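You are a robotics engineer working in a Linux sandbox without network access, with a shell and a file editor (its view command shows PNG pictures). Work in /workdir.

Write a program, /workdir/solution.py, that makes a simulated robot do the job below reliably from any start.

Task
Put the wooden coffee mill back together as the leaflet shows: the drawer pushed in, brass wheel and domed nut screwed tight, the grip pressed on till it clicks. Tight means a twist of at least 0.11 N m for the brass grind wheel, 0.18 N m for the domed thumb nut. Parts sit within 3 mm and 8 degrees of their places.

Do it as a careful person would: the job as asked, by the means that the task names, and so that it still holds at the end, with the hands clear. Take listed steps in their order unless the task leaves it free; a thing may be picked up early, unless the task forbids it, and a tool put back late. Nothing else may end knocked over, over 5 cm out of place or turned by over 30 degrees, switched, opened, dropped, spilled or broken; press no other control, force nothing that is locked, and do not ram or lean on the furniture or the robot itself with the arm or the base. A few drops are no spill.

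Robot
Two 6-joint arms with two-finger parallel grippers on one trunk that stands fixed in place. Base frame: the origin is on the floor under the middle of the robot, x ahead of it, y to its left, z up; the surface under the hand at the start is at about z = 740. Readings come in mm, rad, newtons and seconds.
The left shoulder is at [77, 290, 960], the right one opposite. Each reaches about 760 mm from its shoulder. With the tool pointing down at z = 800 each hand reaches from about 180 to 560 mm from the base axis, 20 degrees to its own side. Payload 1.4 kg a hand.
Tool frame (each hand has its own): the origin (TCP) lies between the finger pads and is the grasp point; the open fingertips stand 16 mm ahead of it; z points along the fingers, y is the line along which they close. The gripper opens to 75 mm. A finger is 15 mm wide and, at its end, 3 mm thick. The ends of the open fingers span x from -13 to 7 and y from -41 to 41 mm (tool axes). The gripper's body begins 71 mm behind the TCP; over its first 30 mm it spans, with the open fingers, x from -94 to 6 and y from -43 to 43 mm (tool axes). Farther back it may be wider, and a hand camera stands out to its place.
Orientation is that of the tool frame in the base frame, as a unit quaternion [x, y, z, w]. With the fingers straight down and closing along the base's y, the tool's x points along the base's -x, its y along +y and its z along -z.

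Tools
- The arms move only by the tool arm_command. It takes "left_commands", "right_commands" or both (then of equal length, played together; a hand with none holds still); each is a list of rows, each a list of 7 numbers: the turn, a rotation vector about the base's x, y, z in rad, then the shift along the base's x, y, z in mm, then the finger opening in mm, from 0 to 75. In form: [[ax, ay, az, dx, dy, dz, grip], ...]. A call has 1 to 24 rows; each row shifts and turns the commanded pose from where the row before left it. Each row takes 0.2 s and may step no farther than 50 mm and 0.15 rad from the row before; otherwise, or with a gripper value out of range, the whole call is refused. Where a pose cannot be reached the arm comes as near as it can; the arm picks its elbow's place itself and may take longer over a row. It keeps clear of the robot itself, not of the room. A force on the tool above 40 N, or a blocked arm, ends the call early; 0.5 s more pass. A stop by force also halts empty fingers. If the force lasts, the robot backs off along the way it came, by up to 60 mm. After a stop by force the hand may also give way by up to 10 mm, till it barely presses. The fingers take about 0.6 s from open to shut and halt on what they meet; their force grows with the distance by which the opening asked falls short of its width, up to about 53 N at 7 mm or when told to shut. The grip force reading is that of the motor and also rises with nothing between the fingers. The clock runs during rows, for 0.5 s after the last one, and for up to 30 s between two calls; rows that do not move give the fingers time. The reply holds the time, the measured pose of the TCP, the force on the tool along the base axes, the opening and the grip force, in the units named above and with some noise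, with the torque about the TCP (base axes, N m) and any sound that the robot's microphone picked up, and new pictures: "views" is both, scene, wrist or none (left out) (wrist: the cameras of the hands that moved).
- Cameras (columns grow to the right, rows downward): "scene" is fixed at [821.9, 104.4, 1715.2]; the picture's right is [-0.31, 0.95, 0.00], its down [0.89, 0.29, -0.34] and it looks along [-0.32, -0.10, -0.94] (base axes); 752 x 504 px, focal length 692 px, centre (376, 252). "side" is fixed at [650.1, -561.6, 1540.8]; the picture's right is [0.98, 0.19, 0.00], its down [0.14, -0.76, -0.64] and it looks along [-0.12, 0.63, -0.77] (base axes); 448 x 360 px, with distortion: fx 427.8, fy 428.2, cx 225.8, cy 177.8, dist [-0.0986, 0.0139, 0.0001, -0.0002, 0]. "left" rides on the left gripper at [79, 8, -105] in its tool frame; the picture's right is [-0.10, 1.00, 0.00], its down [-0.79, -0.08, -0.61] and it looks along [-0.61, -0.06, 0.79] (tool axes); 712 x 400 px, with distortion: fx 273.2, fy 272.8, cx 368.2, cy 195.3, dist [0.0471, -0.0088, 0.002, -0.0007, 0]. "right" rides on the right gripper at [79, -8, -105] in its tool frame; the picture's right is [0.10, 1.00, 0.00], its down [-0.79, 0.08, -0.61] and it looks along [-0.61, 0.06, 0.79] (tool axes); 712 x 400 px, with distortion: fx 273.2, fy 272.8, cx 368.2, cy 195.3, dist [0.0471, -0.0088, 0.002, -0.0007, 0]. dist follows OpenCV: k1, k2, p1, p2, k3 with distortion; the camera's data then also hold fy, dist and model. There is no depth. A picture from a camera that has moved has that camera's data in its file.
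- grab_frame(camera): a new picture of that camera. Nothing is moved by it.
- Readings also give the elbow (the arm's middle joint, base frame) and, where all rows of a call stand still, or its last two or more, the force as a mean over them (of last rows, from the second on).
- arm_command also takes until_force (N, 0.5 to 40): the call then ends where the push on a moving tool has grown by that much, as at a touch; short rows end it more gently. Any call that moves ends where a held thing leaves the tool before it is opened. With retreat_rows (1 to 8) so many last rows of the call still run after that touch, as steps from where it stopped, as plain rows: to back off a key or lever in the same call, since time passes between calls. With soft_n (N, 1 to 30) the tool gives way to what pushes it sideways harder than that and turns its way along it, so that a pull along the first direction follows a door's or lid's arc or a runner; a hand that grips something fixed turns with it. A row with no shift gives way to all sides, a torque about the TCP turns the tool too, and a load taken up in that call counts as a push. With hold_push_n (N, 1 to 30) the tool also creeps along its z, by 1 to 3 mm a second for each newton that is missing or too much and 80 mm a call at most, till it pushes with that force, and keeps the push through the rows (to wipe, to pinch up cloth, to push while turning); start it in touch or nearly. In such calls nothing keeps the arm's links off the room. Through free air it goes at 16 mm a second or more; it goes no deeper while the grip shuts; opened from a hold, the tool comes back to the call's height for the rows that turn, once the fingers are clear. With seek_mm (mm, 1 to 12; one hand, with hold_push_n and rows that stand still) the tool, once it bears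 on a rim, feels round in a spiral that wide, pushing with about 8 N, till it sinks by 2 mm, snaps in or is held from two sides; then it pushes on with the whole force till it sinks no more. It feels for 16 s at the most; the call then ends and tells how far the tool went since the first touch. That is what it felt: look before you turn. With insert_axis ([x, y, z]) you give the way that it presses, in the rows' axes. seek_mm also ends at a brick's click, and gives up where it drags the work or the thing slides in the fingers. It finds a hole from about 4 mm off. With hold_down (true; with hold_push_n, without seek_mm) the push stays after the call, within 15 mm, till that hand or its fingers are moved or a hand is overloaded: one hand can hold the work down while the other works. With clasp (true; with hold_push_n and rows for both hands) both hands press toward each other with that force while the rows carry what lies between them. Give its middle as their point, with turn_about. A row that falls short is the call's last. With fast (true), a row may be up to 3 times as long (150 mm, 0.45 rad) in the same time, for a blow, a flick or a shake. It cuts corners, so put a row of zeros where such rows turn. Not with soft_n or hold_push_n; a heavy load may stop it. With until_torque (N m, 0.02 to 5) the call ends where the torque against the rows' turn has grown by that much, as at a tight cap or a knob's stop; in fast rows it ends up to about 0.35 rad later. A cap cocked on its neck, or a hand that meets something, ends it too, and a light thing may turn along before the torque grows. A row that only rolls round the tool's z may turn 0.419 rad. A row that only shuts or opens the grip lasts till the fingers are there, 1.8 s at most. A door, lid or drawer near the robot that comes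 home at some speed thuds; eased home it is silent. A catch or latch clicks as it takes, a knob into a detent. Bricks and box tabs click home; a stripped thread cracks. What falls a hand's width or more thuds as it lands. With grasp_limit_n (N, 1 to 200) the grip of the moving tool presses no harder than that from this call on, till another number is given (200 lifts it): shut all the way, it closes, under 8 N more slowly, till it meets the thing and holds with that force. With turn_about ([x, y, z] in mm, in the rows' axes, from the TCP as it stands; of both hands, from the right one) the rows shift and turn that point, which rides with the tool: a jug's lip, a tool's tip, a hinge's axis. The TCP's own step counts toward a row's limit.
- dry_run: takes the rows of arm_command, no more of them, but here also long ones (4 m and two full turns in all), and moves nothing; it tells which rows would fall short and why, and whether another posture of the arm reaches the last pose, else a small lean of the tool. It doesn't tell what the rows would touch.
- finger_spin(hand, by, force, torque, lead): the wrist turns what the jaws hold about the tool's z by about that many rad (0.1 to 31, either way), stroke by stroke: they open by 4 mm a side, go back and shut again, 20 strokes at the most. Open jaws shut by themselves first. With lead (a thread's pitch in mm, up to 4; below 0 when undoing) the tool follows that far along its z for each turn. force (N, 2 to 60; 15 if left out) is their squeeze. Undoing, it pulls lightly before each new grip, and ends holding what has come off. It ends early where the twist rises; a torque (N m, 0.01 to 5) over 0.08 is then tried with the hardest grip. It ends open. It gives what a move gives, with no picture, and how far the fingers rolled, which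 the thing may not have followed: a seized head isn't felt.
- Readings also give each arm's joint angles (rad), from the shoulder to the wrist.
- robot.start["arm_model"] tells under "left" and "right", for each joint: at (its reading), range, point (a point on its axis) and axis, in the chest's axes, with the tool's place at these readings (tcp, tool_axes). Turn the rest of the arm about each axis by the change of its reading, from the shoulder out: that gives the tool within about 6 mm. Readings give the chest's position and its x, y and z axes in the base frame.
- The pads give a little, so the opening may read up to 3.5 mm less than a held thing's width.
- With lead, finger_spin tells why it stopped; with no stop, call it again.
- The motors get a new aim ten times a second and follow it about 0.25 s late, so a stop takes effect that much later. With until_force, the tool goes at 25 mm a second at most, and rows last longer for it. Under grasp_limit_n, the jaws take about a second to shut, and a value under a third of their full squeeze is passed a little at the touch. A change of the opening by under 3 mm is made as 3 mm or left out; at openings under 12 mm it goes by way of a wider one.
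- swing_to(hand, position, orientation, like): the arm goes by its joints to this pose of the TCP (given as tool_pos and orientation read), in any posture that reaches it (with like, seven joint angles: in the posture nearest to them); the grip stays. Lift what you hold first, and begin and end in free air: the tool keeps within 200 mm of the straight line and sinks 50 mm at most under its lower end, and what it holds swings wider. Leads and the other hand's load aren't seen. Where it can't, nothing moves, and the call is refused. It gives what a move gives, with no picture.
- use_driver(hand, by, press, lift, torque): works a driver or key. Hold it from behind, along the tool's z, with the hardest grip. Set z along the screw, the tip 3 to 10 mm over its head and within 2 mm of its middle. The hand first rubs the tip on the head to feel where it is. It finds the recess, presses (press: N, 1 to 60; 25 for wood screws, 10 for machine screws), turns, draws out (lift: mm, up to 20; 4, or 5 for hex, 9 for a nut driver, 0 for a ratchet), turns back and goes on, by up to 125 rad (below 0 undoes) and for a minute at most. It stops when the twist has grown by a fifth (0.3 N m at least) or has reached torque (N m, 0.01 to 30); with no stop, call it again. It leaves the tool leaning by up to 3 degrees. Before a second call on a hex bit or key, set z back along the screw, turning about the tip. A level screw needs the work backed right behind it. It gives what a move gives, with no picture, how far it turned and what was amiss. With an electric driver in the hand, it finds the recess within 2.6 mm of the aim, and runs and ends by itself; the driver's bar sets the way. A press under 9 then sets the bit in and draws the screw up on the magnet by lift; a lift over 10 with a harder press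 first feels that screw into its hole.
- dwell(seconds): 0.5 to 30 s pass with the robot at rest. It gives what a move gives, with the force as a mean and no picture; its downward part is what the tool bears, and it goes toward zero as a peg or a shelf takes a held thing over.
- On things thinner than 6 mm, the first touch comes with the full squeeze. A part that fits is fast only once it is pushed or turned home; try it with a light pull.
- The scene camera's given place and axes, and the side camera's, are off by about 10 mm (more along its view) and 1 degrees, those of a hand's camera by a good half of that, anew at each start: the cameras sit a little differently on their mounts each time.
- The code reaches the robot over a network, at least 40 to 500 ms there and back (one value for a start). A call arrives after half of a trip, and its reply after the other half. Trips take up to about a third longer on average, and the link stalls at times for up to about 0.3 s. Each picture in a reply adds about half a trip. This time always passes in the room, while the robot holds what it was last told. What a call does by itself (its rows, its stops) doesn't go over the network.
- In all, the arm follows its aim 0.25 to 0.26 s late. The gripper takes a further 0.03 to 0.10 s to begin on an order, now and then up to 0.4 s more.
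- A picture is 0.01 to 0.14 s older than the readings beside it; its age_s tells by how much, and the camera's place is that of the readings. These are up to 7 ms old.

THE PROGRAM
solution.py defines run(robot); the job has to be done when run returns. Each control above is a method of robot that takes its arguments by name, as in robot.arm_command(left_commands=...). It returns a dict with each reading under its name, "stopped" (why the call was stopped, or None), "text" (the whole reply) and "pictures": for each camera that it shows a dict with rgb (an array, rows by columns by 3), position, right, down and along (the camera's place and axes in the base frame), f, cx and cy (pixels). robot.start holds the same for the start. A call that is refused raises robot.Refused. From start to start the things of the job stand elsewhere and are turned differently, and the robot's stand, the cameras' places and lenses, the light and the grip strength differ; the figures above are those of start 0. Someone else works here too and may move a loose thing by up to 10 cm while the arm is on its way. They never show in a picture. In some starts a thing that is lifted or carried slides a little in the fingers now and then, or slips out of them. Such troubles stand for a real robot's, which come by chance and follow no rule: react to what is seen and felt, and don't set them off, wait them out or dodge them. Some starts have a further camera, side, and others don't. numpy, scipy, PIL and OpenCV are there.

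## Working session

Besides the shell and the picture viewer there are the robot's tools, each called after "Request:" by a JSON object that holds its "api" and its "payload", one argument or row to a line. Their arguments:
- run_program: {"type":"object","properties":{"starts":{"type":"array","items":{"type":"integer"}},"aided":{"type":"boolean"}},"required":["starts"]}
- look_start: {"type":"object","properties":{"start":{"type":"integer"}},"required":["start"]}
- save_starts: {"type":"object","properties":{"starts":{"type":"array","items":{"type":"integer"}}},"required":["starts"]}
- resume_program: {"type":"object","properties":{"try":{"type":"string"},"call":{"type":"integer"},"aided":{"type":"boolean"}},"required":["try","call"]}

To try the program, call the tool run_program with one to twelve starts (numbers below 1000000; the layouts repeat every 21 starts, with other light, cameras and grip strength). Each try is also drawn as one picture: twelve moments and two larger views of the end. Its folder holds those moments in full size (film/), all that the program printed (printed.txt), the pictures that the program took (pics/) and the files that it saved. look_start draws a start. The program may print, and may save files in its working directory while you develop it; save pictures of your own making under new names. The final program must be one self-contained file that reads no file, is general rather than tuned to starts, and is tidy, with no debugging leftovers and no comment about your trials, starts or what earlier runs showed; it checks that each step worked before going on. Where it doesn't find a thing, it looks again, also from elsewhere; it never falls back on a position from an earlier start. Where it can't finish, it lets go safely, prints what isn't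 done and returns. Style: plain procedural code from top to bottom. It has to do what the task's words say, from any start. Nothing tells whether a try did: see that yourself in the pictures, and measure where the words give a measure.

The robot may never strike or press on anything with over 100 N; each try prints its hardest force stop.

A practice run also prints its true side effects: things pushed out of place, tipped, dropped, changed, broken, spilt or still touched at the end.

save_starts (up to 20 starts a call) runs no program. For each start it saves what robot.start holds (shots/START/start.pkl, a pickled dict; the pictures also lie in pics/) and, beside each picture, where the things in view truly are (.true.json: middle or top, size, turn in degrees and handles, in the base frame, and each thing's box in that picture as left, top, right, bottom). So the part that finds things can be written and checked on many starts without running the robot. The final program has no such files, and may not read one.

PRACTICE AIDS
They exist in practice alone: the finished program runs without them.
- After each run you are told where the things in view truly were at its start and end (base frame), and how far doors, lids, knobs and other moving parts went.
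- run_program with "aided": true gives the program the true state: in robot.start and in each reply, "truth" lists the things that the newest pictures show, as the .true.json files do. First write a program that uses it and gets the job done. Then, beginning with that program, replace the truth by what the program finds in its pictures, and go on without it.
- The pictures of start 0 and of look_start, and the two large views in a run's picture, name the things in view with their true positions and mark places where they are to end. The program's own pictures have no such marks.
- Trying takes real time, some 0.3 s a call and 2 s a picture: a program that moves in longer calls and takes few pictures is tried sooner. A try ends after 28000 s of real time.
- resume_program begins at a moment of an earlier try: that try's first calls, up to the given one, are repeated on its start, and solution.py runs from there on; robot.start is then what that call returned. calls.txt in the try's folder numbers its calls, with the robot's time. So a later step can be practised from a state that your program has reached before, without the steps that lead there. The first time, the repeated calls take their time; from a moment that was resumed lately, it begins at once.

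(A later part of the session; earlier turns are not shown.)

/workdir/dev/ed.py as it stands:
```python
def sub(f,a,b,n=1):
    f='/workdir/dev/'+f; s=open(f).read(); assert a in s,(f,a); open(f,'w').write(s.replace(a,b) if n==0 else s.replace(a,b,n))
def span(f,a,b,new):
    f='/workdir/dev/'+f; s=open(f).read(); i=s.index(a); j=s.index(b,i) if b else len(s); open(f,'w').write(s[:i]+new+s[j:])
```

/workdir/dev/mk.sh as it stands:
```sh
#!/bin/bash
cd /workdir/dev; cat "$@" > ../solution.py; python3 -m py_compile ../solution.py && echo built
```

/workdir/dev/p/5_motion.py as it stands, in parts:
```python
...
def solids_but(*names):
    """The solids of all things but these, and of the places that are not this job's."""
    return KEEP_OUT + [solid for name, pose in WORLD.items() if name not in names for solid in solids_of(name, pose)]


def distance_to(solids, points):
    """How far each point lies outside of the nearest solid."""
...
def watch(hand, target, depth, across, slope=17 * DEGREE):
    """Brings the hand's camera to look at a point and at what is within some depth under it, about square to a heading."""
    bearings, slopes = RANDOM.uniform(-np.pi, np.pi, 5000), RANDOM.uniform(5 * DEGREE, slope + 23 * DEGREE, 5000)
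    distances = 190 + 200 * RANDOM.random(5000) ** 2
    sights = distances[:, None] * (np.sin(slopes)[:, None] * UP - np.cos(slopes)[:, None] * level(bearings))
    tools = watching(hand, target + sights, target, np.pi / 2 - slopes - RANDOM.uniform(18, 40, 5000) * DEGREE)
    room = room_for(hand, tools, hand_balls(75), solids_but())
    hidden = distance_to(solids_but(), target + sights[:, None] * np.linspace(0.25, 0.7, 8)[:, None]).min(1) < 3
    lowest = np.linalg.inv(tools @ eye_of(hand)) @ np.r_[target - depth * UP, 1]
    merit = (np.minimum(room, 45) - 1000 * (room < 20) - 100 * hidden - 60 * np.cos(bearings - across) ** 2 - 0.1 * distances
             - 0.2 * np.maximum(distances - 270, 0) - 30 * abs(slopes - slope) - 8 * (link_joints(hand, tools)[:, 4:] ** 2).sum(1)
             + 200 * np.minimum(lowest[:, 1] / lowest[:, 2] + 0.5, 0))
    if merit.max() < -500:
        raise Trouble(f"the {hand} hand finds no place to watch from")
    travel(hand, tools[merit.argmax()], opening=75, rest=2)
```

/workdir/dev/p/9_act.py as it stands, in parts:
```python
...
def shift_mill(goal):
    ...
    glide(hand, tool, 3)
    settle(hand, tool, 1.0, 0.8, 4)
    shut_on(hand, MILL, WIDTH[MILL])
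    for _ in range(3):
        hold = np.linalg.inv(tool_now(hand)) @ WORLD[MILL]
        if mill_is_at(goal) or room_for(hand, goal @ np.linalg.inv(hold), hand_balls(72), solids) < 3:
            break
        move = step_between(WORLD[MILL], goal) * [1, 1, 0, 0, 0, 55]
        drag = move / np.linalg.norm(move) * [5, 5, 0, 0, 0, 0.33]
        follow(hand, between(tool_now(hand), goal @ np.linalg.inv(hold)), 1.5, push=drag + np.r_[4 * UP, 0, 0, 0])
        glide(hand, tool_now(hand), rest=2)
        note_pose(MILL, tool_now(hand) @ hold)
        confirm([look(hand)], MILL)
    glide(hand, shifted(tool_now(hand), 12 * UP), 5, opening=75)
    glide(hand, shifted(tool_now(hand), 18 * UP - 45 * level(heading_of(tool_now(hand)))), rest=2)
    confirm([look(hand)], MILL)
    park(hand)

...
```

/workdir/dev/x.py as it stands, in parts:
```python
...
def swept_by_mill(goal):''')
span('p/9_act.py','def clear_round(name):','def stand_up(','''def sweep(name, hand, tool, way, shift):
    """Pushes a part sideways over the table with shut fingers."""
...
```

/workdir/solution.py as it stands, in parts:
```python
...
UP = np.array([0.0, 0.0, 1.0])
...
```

Request:
{"api": "run_program", "payload": {
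  "starts": [126,127,128,129,130,131,132,133,134,138]
}}

```text
start 126: the program ran to its end; ended at 1618 s after 642 calls; force stops 0; side effects: none; picture: runs/079_start126/film.png
truly, at the start (base frame, mm): table mill box middle [503.0, -16.0, 835.0], turned 102.0 degrees; cone burr middle [523.0, -135.0, 753.0], turned 94.0 degrees; ring burr middle [442.0, -133.0, 750.0], turned 84.0 degrees; white sleeve middle [674.0, -105.0, 751.0], turned 97.0 degrees; green hopper middle [447.0, -230.0, 764.0], turned 93.0 degrees; red lock ring middle [395.0, 284.0, 744.0], turned 73.0 degrees; black crank middle [516.0, 160.0, 751.0], turned 61.0 degrees; grounds tray middle [744.0, -86.0, 759.0], turned -12.0 degrees; brass grind wheel middle [427.0, 97.0, 746.0], turned 78.0 degrees; domed thumb nut middle [619.0, -1.0, 751.0], turned 74.0 degrees; wooden crank grip middle [489.0, 257.0, 759.0], turned 98.0 degrees; leaflet middle [271.0, 70.0, 873.0], turned 78.0 degrees; blue clock rim middle [490.0, -415.0, 749.0], turned 90.0 degrees; leaflet middle [261.0, -620.0, 873.0], turned 90.0 degrees; red clock hand middle [634.0, -393.0, 746.0], turned 160.0 degrees
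truly, at the end (base frame, mm): table mill box middle [488.0, -14.0, 835.0], turned 102.0 degrees; cone burr middle [488.0, -14.0, 838.0], turned 79.0 degrees; ring burr middle [488.0, -14.0, 835.0], turned 101.0 degrees; white sleeve middle [487.0, -14.0, 862.0], turned 111.0 degrees; green hopper middle [488.0, -14.0, 855.0], turned 103.0 degrees; red lock ring middle [488.0, -15.0, 897.0], turned 116.0 degrees; black crank middle [478.0, 22.0, 912.0], turned 104.0 degrees; grounds tray middle [508.0, -10.0, 773.0], turned 102.0 degrees; brass grind wheel middle [488.0, -14.0, 887.0], turned 155.0 degrees; domed thumb nut middle [488.0, -14.0, 928.0], turned 80.0 degrees; wooden crank grip middle [468.0, 61.0, 927.0], turned 85.0 degrees; blue clock rim middle [490.0, -415.0, 749.0], turned 90.0 degrees; leaflet middle [261.0, -620.0, 873.0], turned 90.0 degrees; red clock hand middle [634.0, -393.0, 746.0], turned 160.0 degrees; tide clock case middle [515.0, -620.0, 760.0], turned 90.0 degrees; clock cell middle [644.0, -485.0, 755.0], turned 90.0 degrees
   [162] STOP stopped in row 7 (right hand): the held thing left the tool; the commanded pose is now the measured one
Trying again, as the cone burr slipped out of the fingers.
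DONE 642

start 127: the program ran to its end; ended at 1666 s after 664 calls; force stops 0; side effects: none; picture: runs/079_start127/film.png
truly, at the start (base frame, mm): table mill box middle [524.0, -15.0, 835.0], turned 87.0 degrees; cone burr middle [518.0, -149.0, 753.0], turned 118.0 degrees; ring burr middle [438.0, -157.0, 750.0], turned 74.0 degrees; white sleeve middle [528.0, -219.0, 751.0], turned 88.0 degrees; green hopper middle [437.0, -252.0, 764.0], turned 90.0 degrees; red lock ring middle [446.0, 145.0, 744.0], turned 80.0 degrees; black crank middle [547.0, 153.0, 751.0], turned 66.0 degrees; grounds tray middle [655.0, -159.0, 759.0], turned 21.0 degrees; brass grind wheel middle [458.0, 93.0, 746.0], turned 105.0 degrees; domed thumb nut middle [679.0, 117.0, 751.0], turned 68.0 degrees; wooden crank grip middle [734.0, 122.0, 759.0], turned 99.0 degrees; leaflet middle [269.0, 2.0, 873.0], turned 88.0 degrees; leaflet middle [261.0, -620.0, 873.0], turned 90.0 degrees; blue clock rim middle [490.0, -415.0, 749.0], turned 90.0 degrees; tide clock case middle [515.0, -620.0, 760.0], turned 90.0 degrees
truly, at the end (base frame, mm): table mill box middle [524.0, -11.0, 835.0], turned 84.0 degrees; cone burr middle [523.0, -11.0, 838.0], turned 138.0 degrees; ring burr middle [524.0, -11.0, 835.0], turned 103.0 degrees; white sleeve middle [524.0, -11.0, 862.0], turned 128.0 degrees; green hopper middle [524.0, -10.0, 855.0], turned 85.0 degrees; red lock ring middle [524.0, -12.0, 897.0], turned 73.0 degrees; black crank middle [527.0, 27.0, 912.0], turned 85.0 degrees; grounds tray middle [545.0, -14.0, 773.0], turned 84.0 degrees; brass grind wheel middle [524.0, -11.0, 887.0], turned 159.0 degrees; domed thumb nut middle [524.0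, -11.0, 928.0], turned 61.0 degrees; wooden crank grip middle [530.0, 67.0, 928.0], turned 97.0 degrees; blue clock rim middle [490.0, -415.0, 749.0], turned 90.0 degrees; leaflet middle [261.0, -620.0, 873.0], turned 90.0 degrees; red clock hand middle [634.0, -393.0, 746.0], turned 160.0 degrees; tide clock case middle [515.0, -620.0, 760.0], turned 90.0 degrees; clock cell middle [644.0, -485.0, 755.0], turned 90.0 degrees
Trying again, as the fingers do not get to the drawer that way.
DONE 664

start 128: the program ran to its end; ended at 1693 s after 631 calls; force stops 0; side effects: none; picture: runs/079_start128/film.png
truly, at the start (base frame, mm): table mill box middle [452.0, -7.0, 835.0], turned 80.0 degrees; cone burr middle [516.0, -126.0, 753.0], turned 66.0 degrees; ring burr middle [414.0, -128.0, 750.0], turned 80.0 degrees; white sleeve middle [632.0, -144.0, 751.0], turned 119.0 degrees; green hopper middle [426.0, -232.0, 764.0], turned 107.0 degrees; red lock ring middle [406.0, 151.0, 744.0], turned 77.0 degrees; black crank middle [574.0, 118.0, 751.0], turned 98.0 degrees; grounds tray middle [717.0, -169.0, 759.0], turned 12.0 degrees; brass grind wheel middle [474.0, 122.0, 746.0], turned 94.0 degrees; domed thumb nut middle [661.0, -20.0, 751.0], turned 79.0 degrees; wooden crank grip middle [496.0, 192.0, 759.0], turned 55.0 degrees; leaflet middle [261.0, -10.0, 873.0], turned 90.0 degrees; blue clock rim middle [490.0, -415.0, 749.0], turned 90.0 degrees
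truly, at the end (base frame, mm): table mill box middle [450.0, -7.0, 835.0], turned 74.0 degrees; cone burr middle [450.0, -7.0, 838.0], turned 102.0 degrees; ring burr middle [450.0, -7.0, 835.0], turned 60.0 degrees; white sleeve middle [450.0, -7.0, 862.0], turned 143.0 degrees; green hopper middle [450.0, -7.0, 855.0], turned -105.0 degrees; red lock ring middle [449.0, -8.0, 897.0], turned 75.0 degrees; black crank middle [459.0, 29.0, 912.0], turned 75.0 degrees; grounds tray middle [469.0, -13.0, 773.0], turned 74.0 degrees; brass grind wheel middle [450.0, -7.0, 887.0], turned 124.0 degrees; domed thumb nut middle [450.0, -7.0, 928.0], turned 98.0 degrees; wooden crank grip middle [469.0, 68.0, 927.0], turned 39.0 degrees; blue clock rim middle [490.0, -415.0, 749.0], turned 90.0 degrees; leaflet middle [261.0, -620.0, 873.0], turned 90.0 degrees; tide clock case middle [515.0, -620.0, 760.0], turned 90.0 degrees; red clock hand middle [633.0, -393.0, 746.0], turned 160.0 degrees; clock cell middle [644.0, -485.0, 755.0], turned 90.0 degrees
Trying again, as the cone burr is not where it was.
DONE 631

start 129: the program ran to its end; ended at 1880 s after 702 calls; force stops 0; side effects: none; picture: runs/079_start129/film.png
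truly, at the start (base frame, mm): table mill box middle [500.0, -14.0, 835.0], turned 84.0 degrees; cone burr middle [608.0, -64.0, 753.0], turned 64.0 degrees; ring burr middle [473.0, -151.0, 750.0], turned 81.0 degrees; white sleeve middle [514.0, -216.0, 751.0], turned 65.0 degrees; green hopper middle [440.0, -246.0, 764.0], turned 99.0 degrees; red lock ring middle [519.0, 233.0, 744.0], turned 82.0 degrees; black crank middle [564.0, 133.0, 751.0], turned 102.0 degrees; grounds tray middle [743.0, -79.0, 759.0], turned 8.0 degrees; brass grind wheel middle [404.0, 91.0, 746.0], turned 96.0 degrees; domed thumb nut middle [624.0, 44.0, 751.0], turned 70.0 degrees; wooden crank grip middle [502.0, 105.0, 759.0], turned 50.0 degrees; leaflet middle [261.0, -620.0, 873.0], turned 90.0 degrees; blue clock rim middle [490.0, -415.0, 749.0], turned 90.0 degrees; tide clock case middle [515.0, -620.0, 760.0], turned 90.0 degrees; deck board middle [380.0, 730.0, 747.0], turned 180.0 degrees
truly, at the end (base frame, mm): table mill box middle [497.0, -15.0, 835.0], turned 82.0 degrees; cone burr middle [498.0, -14.0, 838.0], turned 97.0 degrees; ring burr middle [497.0, -14.0, 835.0], turned 68.0 degrees; white sleeve middle [498.0, -15.0, 862.0], turned 77.0 degrees; green hopper middle [498.0, -14.0, 855.0], turned 83.0 degrees; red lock ring middle [498.0, -15.0, 897.0], turned 52.0 degrees; black crank middle [502.0, 23.0, 912.0], turned 81.0 degrees; grounds tray middle [518.0, -18.0, 773.0], turned 82.0 degrees; brass grind wheel middle [497.0, -15.0, 887.0], turned 162.0 degrees; domed thumb nut middle [497.0, -15.0, 928.0], turned 60.0 degrees; wooden crank grip middle [508.0, 62.0, 927.0], turned 61.0 degrees; blue clock rim middle [490.0, -415.0, 749.0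], turned 90.0 degrees; leaflet middle [261.0, -620.0, 873.0], turned 90.0 degrees; red clock hand middle [633.0, -393.0, 746.0], turned 160.0 degrees; tide clock case middle [515.0, -620.0, 760.0], turned 90.0 degrees; clock cell middle [644.0, -485.0, 755.0], turned 90.0 degrees
DONE 702

start 130: the program ran to its end; ended at 1622 s after 616 calls; force stops 0; side effects: none; picture: runs/079_start130/film.png
truly, at the start (base frame, mm): table mill box middle [464.0, 9.0, 835.0], turned 95.0 degrees; cone burr middle [641.0, 3.0, 753.0], turned 61.0 degrees; ring burr middle [456.0, -99.0, 750.0], turned 87.0 degrees; white sleeve middle [534.0, -237.0, 751.0], turned 67.0 degrees; green hopper middle [452.0, -217.0, 764.0], turned 91.0 degrees; red lock ring middle [482.0, 209.0, 744.0], turned 79.0 degrees; black crank middle [538.0, 175.0, 751.0], turned 91.0 degrees; grounds tray middle [707.0, -144.0, 759.0], turned 22.0 degrees; brass grind wheel middle [452.0, 121.0, 746.0], turned 123.0 degrees; domed thumb nut middle [607.0, 90.0, 751.0], turned 126.0 degrees; wooden crank grip middle [724.0, 163.0, 759.0], turned 91.0 degrees; leaflet middle [261.0, -620.0, 873.0], turned 90.0 degrees; blue clock rim middle [490.0, -415.0, 749.0], turned 90.0 degrees; deck board middle [380.0, 730.0, 747.0], turned 180.0 degrees; tide clock case middle [515.0, -620.0, 760.0], turned 90.0 degrees; deck board middle [380.0, 820.0, 747.0], turned 180.0 degrees
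truly, at the end (base frame, mm): table mill box middle [463.0, 6.0, 835.0], turned 94.0 degrees; cone burr middle [462.0, 6.0, 838.0], turned 78.0 degrees; ring burr middle [463.0, 6.0, 835.0], turned 71.0 degrees; white sleeve middle [463.0, 6.0, 862.0], turned 120.0 degrees; green hopper middle [463.0, 6.0, 855.0], turned 94.0 degrees; red lock ring middle [462.0, 5.0, 897.0], turned 51.0 degrees; black crank middle [458.0, 44.0, 912.0], turned 96.0 degrees; grounds tray middle [483.0, 7.0, 773.0], turned 94.0 degrees; brass grind wheel middle [463.0, 6.0, 887.0], turned 166.0 degrees; domed thumb nut middle [463.0, 6.0, 928.0], turned 114.0 degrees; wooden crank grip middle [454.0, 83.0, 927.0], turned 70.0 degrees; blue clock rim middle [490.0, -415.0, 749.0], turned 90.0 degrees; leaflet middle [261.0, -620.0, 873.0], turned 90.0 degrees; red clock hand middle [633.0, -393.0, 746.0], turned 160.0 degrees; tide clock case middle [515.0, -620.0, 760.0], turned 90.0 degrees; clock cell middle [644.0, -485.0, 755.0], turned 90.0 degrees
DONE 616

start 131: the program ran to its end; ended at 1606 s after 625 calls; force stops 0; side effects: none; picture: runs/079_start131/film.png
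truly, at the start (base frame, mm): table mill box middle [484.0, -11.0, 835.0], turned 79.0 degrees; cone burr middle [610.0, -86.0, 753.0], turned 124.0 degrees; ring burr middle [456.0, -158.0, 750.0], turned 98.0 degrees; white sleeve middle [576.0, -138.0, 751.0], turned 95.0 degrees; green hopper middle [455.0, -261.0, 764.0], turned 76.0 degrees; red lock ring middle [553.0, 112.0, 744.0], turned 104.0 degrees; black crank middle [487.0, 161.0, 751.0], turned 94.0 degrees; grounds tray middle [650.0, -213.0, 759.0], turned -17.0 degrees; brass grind wheel middle [420.0, 111.0, 746.0], turned 88.0 degrees; domed thumb nut middle [566.0, 163.0, 751.0], turned 64.0 degrees; wooden crank grip middle [543.0, 216.0, 759.0], turned 121.0 degrees; leaflet middle [261.0, -620.0, 873.0], turned 90.0 degrees; blue clock rim middle [490.0, -415.0, 749.0], turned 90.0 degrees; deck board middle [380.0, 730.0, 747.0], turned 180.0 degrees; tide clock case middle [515.0, -620.0, 760.0], turned 90.0 degrees; clock cell middle [644.0, -485.0, 755.0], turned 90.0 degrees
truly, at the end (base frame, mm): table mill box middle [483.0, 18.0, 835.0], turned 71.0 degrees; cone burr middle [483.0, 19.0, 838.0], turned 136.0 degrees; ring burr middle [483.0, 19.0, 835.0], turned 124.0 degrees; white sleeve middle [483.0, 19.0, 862.0], turned 112.0 degrees; green hopper middle [483.0, 18.0, 855.0], turned 71.0 degrees; red lock ring middle [482.0, 18.0, 897.0], turned 101.0 degrees; black crank middle [495.0, 54.0, 912.0], turned 70.0 degrees; grounds tray middle [502.0, 11.0, 773.0], turned 71.0 degrees; brass grind wheel middle [483.0, 18.0, 887.0], turned 148.0 degrees; domed thumb nut middle [483.0, 18.0, 928.0], turned 24.0 degrees; wooden crank grip middle [509.0, 91.0, 928.0],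 turned 107.0 degrees; blue clock rim middle [490.0, -415.0, 749.0], turned 90.0 degrees; leaflet middle [261.0, -620.0, 873.0], turned 90.0 degrees; red clock hand middle [633.0, -393.0, 746.0], turned 160.0 degrees; tide clock case middle [515.0, -620.0, 760.0], turned 90.0 degrees; clock cell middle [644.0, -485.0, 755.0], turned 90.0 degrees
DONE 625

start 132: the program ran to its end; ended at 1664 s after 615 calls; force stops 0; side effects: none; picture: runs/079_start132/film.png
truly, at the start (base frame, mm): table mill box middle [461.0, -7.0, 835.0], turned 98.0 degrees; cone burr middle [646.0, -55.0, 753.0], turned 68.0 degrees; ring burr middle [422.0, -164.0, 750.0], turned 85.0 degrees; white sleeve middle [519.0, -127.0, 751.0], turned 76.0 degrees; green hopper middle [454.0, -255.0, 764.0], turned 80.0 degrees; red lock ring middle [439.0, 229.0, 744.0], turned 94.0 degrees; black crank middle [550.0, 141.0, 751.0], turned 56.0 degrees; grounds tray middle [647.0, -232.0, 759.0], turned 39.0 degrees; brass grind wheel middle [453.0, 137.0, 746.0], turned 73.0 degrees; domed thumb nut middle [603.0, 62.0, 751.0], turned 64.0 degrees; wooden crank grip middle [627.0, 218.0, 759.0], turned 115.0 degrees; leaflet middle [261.0, -620.0, 873.0], turned 90.0 degrees; leaflet middle [275.0, -13.0, 873.0], turned 89.0 degrees; blue clock rim middle [490.0, -415.0, 749.0], turned 90.0 degrees; tide clock case middle [515.0, -620.0, 760.0], turned 90.0 degrees
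truly, at the end (base frame, mm): table mill box middle [463.0, -4.0, 835.0], turned 98.0 degrees; cone burr middle [462.0, -5.0, 838.0], turned 60.0 degrees; ring burr middle [462.0, -4.0, 835.0], turned 88.0 degrees; white sleeve middle [462.0, -5.0, 862.0], turned 96.0 degrees; green hopper middle [462.0, -5.0, 855.0], turned 99.0 degrees; red lock ring middle [463.0, -5.0, 897.0], turned 65.0 degrees; black crank middle [456.0, 33.0, 912.0], turned 99.0 degrees; grounds tray middle [483.0, -2.0, 773.0], turned 98.0 degrees; brass grind wheel middle [463.0, -4.0, 887.0], turned 105.0 degrees; domed thumb nut middle [463.0, -4.0, 928.0], turned 45.0 degrees; wooden crank grip middle [450.0, 72.0, 927.0], turned 93.0 degrees; blue clock rim middle [490.0, -415.0, 749.0], turned 90.0 degrees; leaflet middle [261.0, -620.0, 873.0], turned 90.0 degrees; tide clock case middle [515.0, -620.0, 760.0], turned 90.0 degrees; red clock hand middle [633.0, -393.0, 746.0], turned 160.0 degrees; clock cell middle [644.0, -485.0, 755.0], turned 90.0 degrees
DONE 615

start 133: the program ran to its end; ended at 1539 s after 621 calls; force stops 0; side effects: none; picture: runs/079_start133/film.png
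truly, at the start (base frame, mm): table mill box middle [471.0, -4.0, 835.0], turned 103.0 degrees; cone burr middle [550.0, -126.0, 753.0], turned 72.0 degrees; ring burr middle [470.0, -129.0, 750.0], turned 121.0 degrees; white sleeve middle [584.0, -198.0, 751.0], turned 61.0 degrees; green hopper middle [434.0, -252.0, 764.0], turned 94.0 degrees; red lock ring middle [405.0, 160.0, 744.0], turned 79.0 degrees; black crank middle [510.0, 205.0, 751.0], turned 122.0 degrees; grounds tray middle [688.0, -62.0, 759.0], turned 10.0 degrees; brass grind wheel middle [410.0, 109.0, 746.0], turned 76.0 degrees; domed thumb nut middle [622.0, 51.0, 751.0], turned 111.0 degrees; wooden crank grip middle [517.0, 122.0, 759.0], turned 70.0 degrees; leaflet middle [261.0, -620.0, 873.0], turned 90.0 degrees; leaflet middle [269.0, 3.0, 873.0], turned 91.0 degrees; blue clock rim middle [490.0, -415.0, 749.0], turned 90.0 degrees; tide clock case middle [515.0, -620.0, 760.0], turned 90.0 degrees
truly, at the end (base frame, mm): table mill box middle [469.0, -4.0, 835.0], turned 101.0 degrees; cone burr middle [469.0, -5.0, 838.0], turned 100.0 degrees; ring burr middle [469.0, -4.0, 835.0], turned 117.0 degrees; white sleeve middle [469.0, -5.0, 862.0], turned 106.0 degrees; green hopper middle [469.0, -4.0, 855.0], turned 101.0 degrees; red lock ring middle [469.0, -5.0, 897.0], turned 71.0 degrees; black crank middle [462.0, 33.0, 912.0], turned 101.0 degrees; grounds tray middle [490.0, -1.0, 773.0], turned 100.0 degrees; brass grind wheel middle [469.0, -4.0, 887.0], turned 129.0 degrees; domed thumb nut middle [469.0, -4.0, 928.0], turned 118.0 degrees; wooden crank grip middle [454.0, 72.0, 928.0], turned 76.0 degrees; blue clock rim middle [490.0, -415.0, 749.0],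 turned 90.0 degrees; leaflet middle [261.0, -620.0, 873.0], turned 90.0 degrees; red clock hand middle [634.0, -393.0, 746.0], turned 160.0 degrees; tide clock case middle [515.0, -620.0, 760.0], turned 90.0 degrees; clock cell middle [644.0, -485.0, 755.0], turned 90.0 degrees
DONE 621

start 134: the simulator could not run this start; take another

start 138: the program ran to its end; ended at 1582 s after 601 calls; force stops 0; side effects: none; picture: runs/079_start138/film.png
truly, at the start (base frame, mm): table mill box middle [444.0, -13.0, 835.0], turned 94.0 degrees; cone burr middle [567.0, -98.0, 753.0], turned 100.0 degrees; ring burr middle [464.0, -122.0, 750.0], turned 87.0 degrees; white sleeve middle [417.0, -152.0, 751.0], turned 98.0 degrees; green hopper middle [468.0, -238.0, 764.0], turned 101.0 degrees; red lock ring middle [464.0, 184.0, 744.0], turned 97.0 degrees; black crank middle [559.0, 114.0, 751.0], turned 100.0 degrees; grounds tray middle [704.0, -155.0, 759.0], turned -34.0 degrees; brass grind wheel middle [414.0, 123.0, 746.0], turned 63.0 degrees; domed thumb nut middle [680.0, 53.0, 751.0], turned 99.0 degrees; wooden crank grip middle [579.0, 238.0, 759.0], turned 88.0 degrees; leaflet middle [261.0, -10.0, 873.0], turned 90.0 degrees; blue clock rim middle [490.0, -415.0, 749.0], turned 90.0 degrees
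truly, at the end (base frame, mm): table mill box middle [440.0, -11.0, 835.0], turned 76.0 degrees; cone burr middle [440.0, -10.0, 838.0], turned 105.0 degrees; ring burr middle [440.0, -11.0, 835.0], turned 80.0 degrees; white sleeve middle [440.0, -11.0, 862.0], turned 92.0 degrees; green hopper middle [440.0, -11.0, 855.0], turned 77.0 degrees; red lock ring middle [440.0, -12.0, 897.0], turned 71.0 degrees; black crank middle [448.0, 26.0, 912.0], turned 76.0 degrees; grounds tray middle [460.0, -16.0, 773.0], turned 76.0 degrees; brass grind wheel middle [440.0, -11.0, 887.0], turned 103.0 degrees; domed thumb nut middle [440.0, -11.0, 928.0], turned 95.0 degrees; wooden crank grip middle [458.0, 65.0, 927.0], turned 65.0 degrees; blue clock rim middle [490.0, -415.0, 749.0], turned 90.0 degrees; leaflet middle [261.0, -620.0, 873.0], turned 90.0 degrees; red clock hand middle [633.0, -393.0, 746.0], turned 160.0 degrees; tide clock case middle [515.0, -620.0, 760.0], turned 90.0 degrees; clock cell middle [644.0, -485.0, 755.0], turned 90.0 degrees
DONE 601
```

```bash
cd /workdir/dev; rm -rf p_bak79; cp -r p p_bak79; for r in 079_start127 078_start108; do echo == $r; n=$(grep -n "do not get" ../runs/$r/log.txt | head -1 | cut -d: -f1); sed -n "$((n-7)),$((n+1))p" ../runs/$r/log.txt | cut -c1-200; grep -E "take (drawer|cone)" ../runs/$r/log.txt; done; cat lg.py | head -20
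```

```text
== 079_start127
[97]    fit 1  mill box 0.76/648 d[ 1.1  1.4 -0.1] 0.1
[97]    fit 1  mill box 0.75/653 d[ 1.  -1.3 -0.2] 0.1
[98] shifted [-0.1 -0.5] -0.8 
[98] take drawer right hd 22 p 40 [ 657.3 -180.5  740. ] lean 0 cpu 64
[100]    fit 1  drawer 0.82/460 d[-0.9  1.3 -0. ] 0.9
[100]    fit 1  drawer 0.83/458 d[-0.9 -0.  -0. ] 1.0
[106]   unsettled [2.6 1.4 5.7]
[106] PRINT Trying again, as the fingers do not get to the drawer that way.
[106] withdraw None
[98] take drawer right hd 22 p 40 [ 657.3 -180.5  740. ] lean 0 cpu 64
[111] take drawer right hd 22 p 46 [ 657.1 -180.1  740. ] lean 0 cpu 66
[161] take cone burr right hd 15 p 43 [ 511.8 -149.4  740. ] lean 0 cpu 72
== 078_start108
[168]    fit 1  cone burr 1.00/37 d[-0.1  0.1 -0. ] 0.0
[168]    fit 1  domed nut 0.96/24 d[-0.  0. -0.] 0.0
[168]    fit 1  sleeve 1.00/21 d[-0.1  0.1  0. ] 0.0
[168] take cone burr right hd 75 p 46 [602.  -61.2 740. ] lean 0 cpu 92
[171]    fit 1  cone burr 0.98/116 d[-0.2 -0.8  0.3] 0.0
[171]    fit 1  cone burr 0.98/116 d[-0.2 -0.8  0.3] 0.0
[177]   unsettled [2.7 0.2 5.8]
[177] PRINT Trying again, as the fingers do not get to the cone burr that way.
[177] withdraw None
[84] take drawer right hd -81 p 5 jaw 50 [740.1 -99.  740.1] lean 0 cpu 74
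[114] take drawer right hd -1 p 34 [ 646.8 -228.9  739.6] lean 0 cpu 86
[168] take cone burr right hd 75 p 46 [602.  -61.2 740. ] lean 0 cpu 92
[181] take cone burr right hd 65 p 43 [601.9 -61.5 740. ] lean 0 cpu 92
import sys,re,glob
# lg.py run start from to [f]  (f: with fit lines)
d=glob.glob('/workdir/runs/%03d_start%s'%(int(sys.argv[1]),sys.argv[2]))[0]; a,b=int(sys.argv[3]),int(sys.argv[4]); mode=sys.argv[5] if len(sys.argv)>5 else ''
if 't' in mode:
    for l in open(d+'/trace.txt'):
        if a<=int(l.split()[0])<=b: print(re.sub(r' +',' ',l.rstrip())[:190])
else:
  for l in open(d+'/log.txt'):
    m=re.match(r'\[(\d+)\]',l)
    if m and a<=int(m[1])<=b and ('f' in mode or ' fit ' not in l) and 'withdraw None' not in l and not ('twist False' in l): print(re.sub(r' +',' ',l.rstrip()).replace('mill box','mill')[:210])
```

```bash
cd /workdir/dev; python3 lg.py 79 127 99 106 t; python3 lg.py 78 108 170 177 t; ls ../runs/079_start127/pics | awk -F_ '$1>=99 && $1<=112' | grep png | tr '\n' ' '
```

```text
99 follow travel r 19 t 241.5 [ 658.2 -192.4 815.3] hd 22 p 40 lag [-2.1 -0. 3.1] 0.3 F [-1.8 -1.7 0.3] gap 44.6 0.1
101 follow glide r 8 t 244.3 [ 657.6 -195.6 776.1] hd 21 p 40 lag [ 0.9 -0.2 3.8] 0.3 F [-0.4 0.1 0.4] gap 44.6 0.2
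102 follow glide r 4 t 245.7 [ 658. -195.2 771.1] hd 21 p 40 lag [ 0.2 -1.1 1.3] 0.3 F [-0.8 -0.2 0.2] gap 44.6 0.0
103 settle g r 2 t 246.7 [ 659.5 -194.2 771.2] hd 21 p 40 lag [ 1.1 -1. -0.9] 0.3 F [0.7 1. 0.2] gap 44.6 0.1
104 settle g r 2 t 247.7 [ 658.6 -193. 770.9] hd 22 p 40 lag [ 1.9 -0.3 -2. ] 0.2 F [ 2.5 -0.1 -0.6] gap 44.6 0.0
105 settle g r 2 t 248.7 [ 655. -195.1 768.9] hd 21 p 39 lag [-0.9 -0.7 -5.2] 0.5 F [-3. -0.1 -0.7] gap 44.6 0.0
106 settle g r 3 t 249.9 [ 660.7 -192.7 777.9] hd 21 p 40 lag [1.6 0.5 0. ] 0.2 F [-0.5 0.3 0.2] gap 44.6 0.0
170 follow travel r 13 t 438.5 [602.6 -68.8 811.3] hd 75 p 46 lag [ 1.3 -2. 1.7] 0.5 F [ 0. -0.5 -1. ] gap 31.6 0.0
172 follow glide r 13 t 442.3 [599.8 -69.4 774.2] hd 75 p 46 lag [ 1.1 -0.2 4.1] 0.2 F [-0.5 -0.3 0.3] gap 31.6 0.1
173 follow glide r 9 t 444.8 [599.9 -68.6 768.3] hd 75 p 46 lag [0.5 0.1 1.1] 0.2 F [ 0.7 0. -0.3] gap 31.6 0.0
174 settle g r 7 t 446.9 [599. -69.9 766.8] hd 75 p 46 lag [-1. -0.5 -3.3] 0.3 F [-0.5 0.6 -1. ] gap 31.6 0.0
175 settle g r 7 t 449.1 [598.8 -69.3 768.1] hd 75 p 46 lag [-2. -0.9 -4.9] 0.3 F [-0.1 -0.5 -0.9] gap 31.6 0.1
176 settle g r 7 t 451.2 [598.9 -69.3 768.5] hd 75 p 46 lag [-2.5 -1.1 -4.8] 0.4 F [ 0.7 -0.5 0.5] gap 31.6 0.1
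177 settle g r 7 t 453.4 [602.7 -68.7 775.6] hd 75 p 46 lag [ 0.1 -0.6 0.4] 0.3 F [ 0.2 -0.2 0.7] gap 31.6 0.0
099_scene.png 104_scene.png 107_left.png 
```

```bash
cd /workdir/dev; ./mk.sh p/*.py; python3 unused.py; wc ../solution.py; grep -nE "#" ../solution.py | grep -v "# ------" | cut -c1-170; grep -nE "open\(|pickle|truth|import " ../solution.py
```

```text
built
unused ['run']
early [('placed_view', 480, 485), ('eye_of', 482, 504), ('arm_balls', 495, 754), ('posture', 477, 862), ('tool_now', 799, 868), ('gap_of', 477, 872), ('forget', 906, 1061), ('move_aside', 1824, 1845), ('find_seated', 2065, 2068), ('clicked', 2198, 2207)]
shadow watch {'hidden'}
shadow shift_mill {'drag'}
long 0 135 2315
  2314  15923 121820 ../solution.py
11:# Lengths are in mm, angles in rad, forces in N.
22:STIFFNESS = np.array([80.0, 80.0, 80.0, 10.0, 10.0, 10.0])  # N m per rad
26:# What an arm's readings leave out: where each kind of error lies in the vector, its usual value and its spread.
37:ARM = {}       # per hand: calibration, last command and what it holds
38:WORLD = {}     # per thing: its pose in the room
39:MOUNTED = []   # the things that ride on the mill
40:LINK = {}      # the robot and its newest readings
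275:PARTS = [DRAWER, CONE, BURR, SLEEVE, HOPPER, WHEEL, LOCK, CRANK, NUT, GRIP]  # in the leaflet's order
281:# Each thing's origin is at the middle of its foot; the crank's is under its hub, the drawer's behind its front.
320:# Places that are not this job's: the robot's own trunk and the neighbouring work places with their leaflets.
326:# Per part: the directions, in its own axes, that may point down once it has fallen over. Plain rings are alike either way up.
684:    # Points are kept as unit 4-vectors, so that far ones do no harm.
720:        # The arm model ties the cameras together; its errors follow from where the cameras come to lie.
882:        # The robot takes shifts in tenths of a millimetre.
885:    # A stretched arm goes on swinging for a while.
897:            # A stop of one arm leaves both aiming at where they are.
1018:CORNER = np.array([5.0, 0.0, 15.0])  # the lowest point of leaning fingers, in the tool's axes
1019:# Per thing: where that corner takes it, and its width there. The mill is taken by its collar, the drawer by front and knob.
1023:# Per part: where it can be pinched however it lies, how wide it is there, and the turns that set the jaws' line there.
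1034:PAD_POINTS = ((2, 12), (-6, 12), (-2, 8), (-4, 2))  # x and z in the tool's axes
1035:DRAWER_WAY = ((94, 0), (70, 0), (46, 0), (94, 35), (46, 32))  # how far out and how high the held drawer comes
1036:FLUSH = 1.8  # a drawer that stands out by less is home
1037:# Per part: how high its foot stands on the mill when it is just set on, and when it is home.
1040:CAUGHT = 4.0  # a part that is seen so much too high has caught on an edge
1043:TWIST = {WHEEL: 0.2, NUT: 0.28}  # N m
1049:LEAST_SHARE, FAIR_SHARE, GOOD_SHARE = 0.28, 0.45, 0.56  # of an outline, that has to lie on edges
1050:CRANK_DROOP = pose_of(spin([0, 3.5 * DEGREE, 0]))  # till the nut holds it level
1051:CRANK_LEAD = 5.5 * DEGREE  # the nut drags the crank round by about so much
1112:    # Steep pads lie mostly ahead of their corner, flat ones behind it; a round part belongs in their middle.
1438:# Per thing, in logarithms of its colour over the table's: how bright it is, its red over green and its green over blue.
1919:    # The wrist yields so that a push swings the drawer's back outward: it finds the slot best from the near side.
2164:        # Fingers that slide far round a tight part climb off it.
2:from itertools import product
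4:import cv2
5:import numpy as np
6:from scipy import linalg, sparse
7:from scipy.sparse.csgraph import connected_components
8:from scipy.spatial.distance import cdist
9:from scipy.spatial.transform import Rotation
```

```bash
cd /workdir/dev; python3 - <<'E'
from ed import *
sub('p/9_act.py',"        drag = move / np.linalg.norm(move)","        rubbing = move / np.linalg.norm(move)")
sub('p/9_act.py',"push=drag + np.r_[4 * UP","push=rubbing + np.r_[4 * UP")
sub('p/5_motion.py',"    hidden = distance_to(solids_but(), target","    blocked = distance_to(solids_but(), target")
sub('p/5_motion.py',"- 100 * hidden -","- 100 * blocked -")
E
./mk.sh p/*.py; python3 unused.py | grep -v early; cp ../solution.py pure_080.py
```

```text
built
unused ['run']
long 0 135 2315
```

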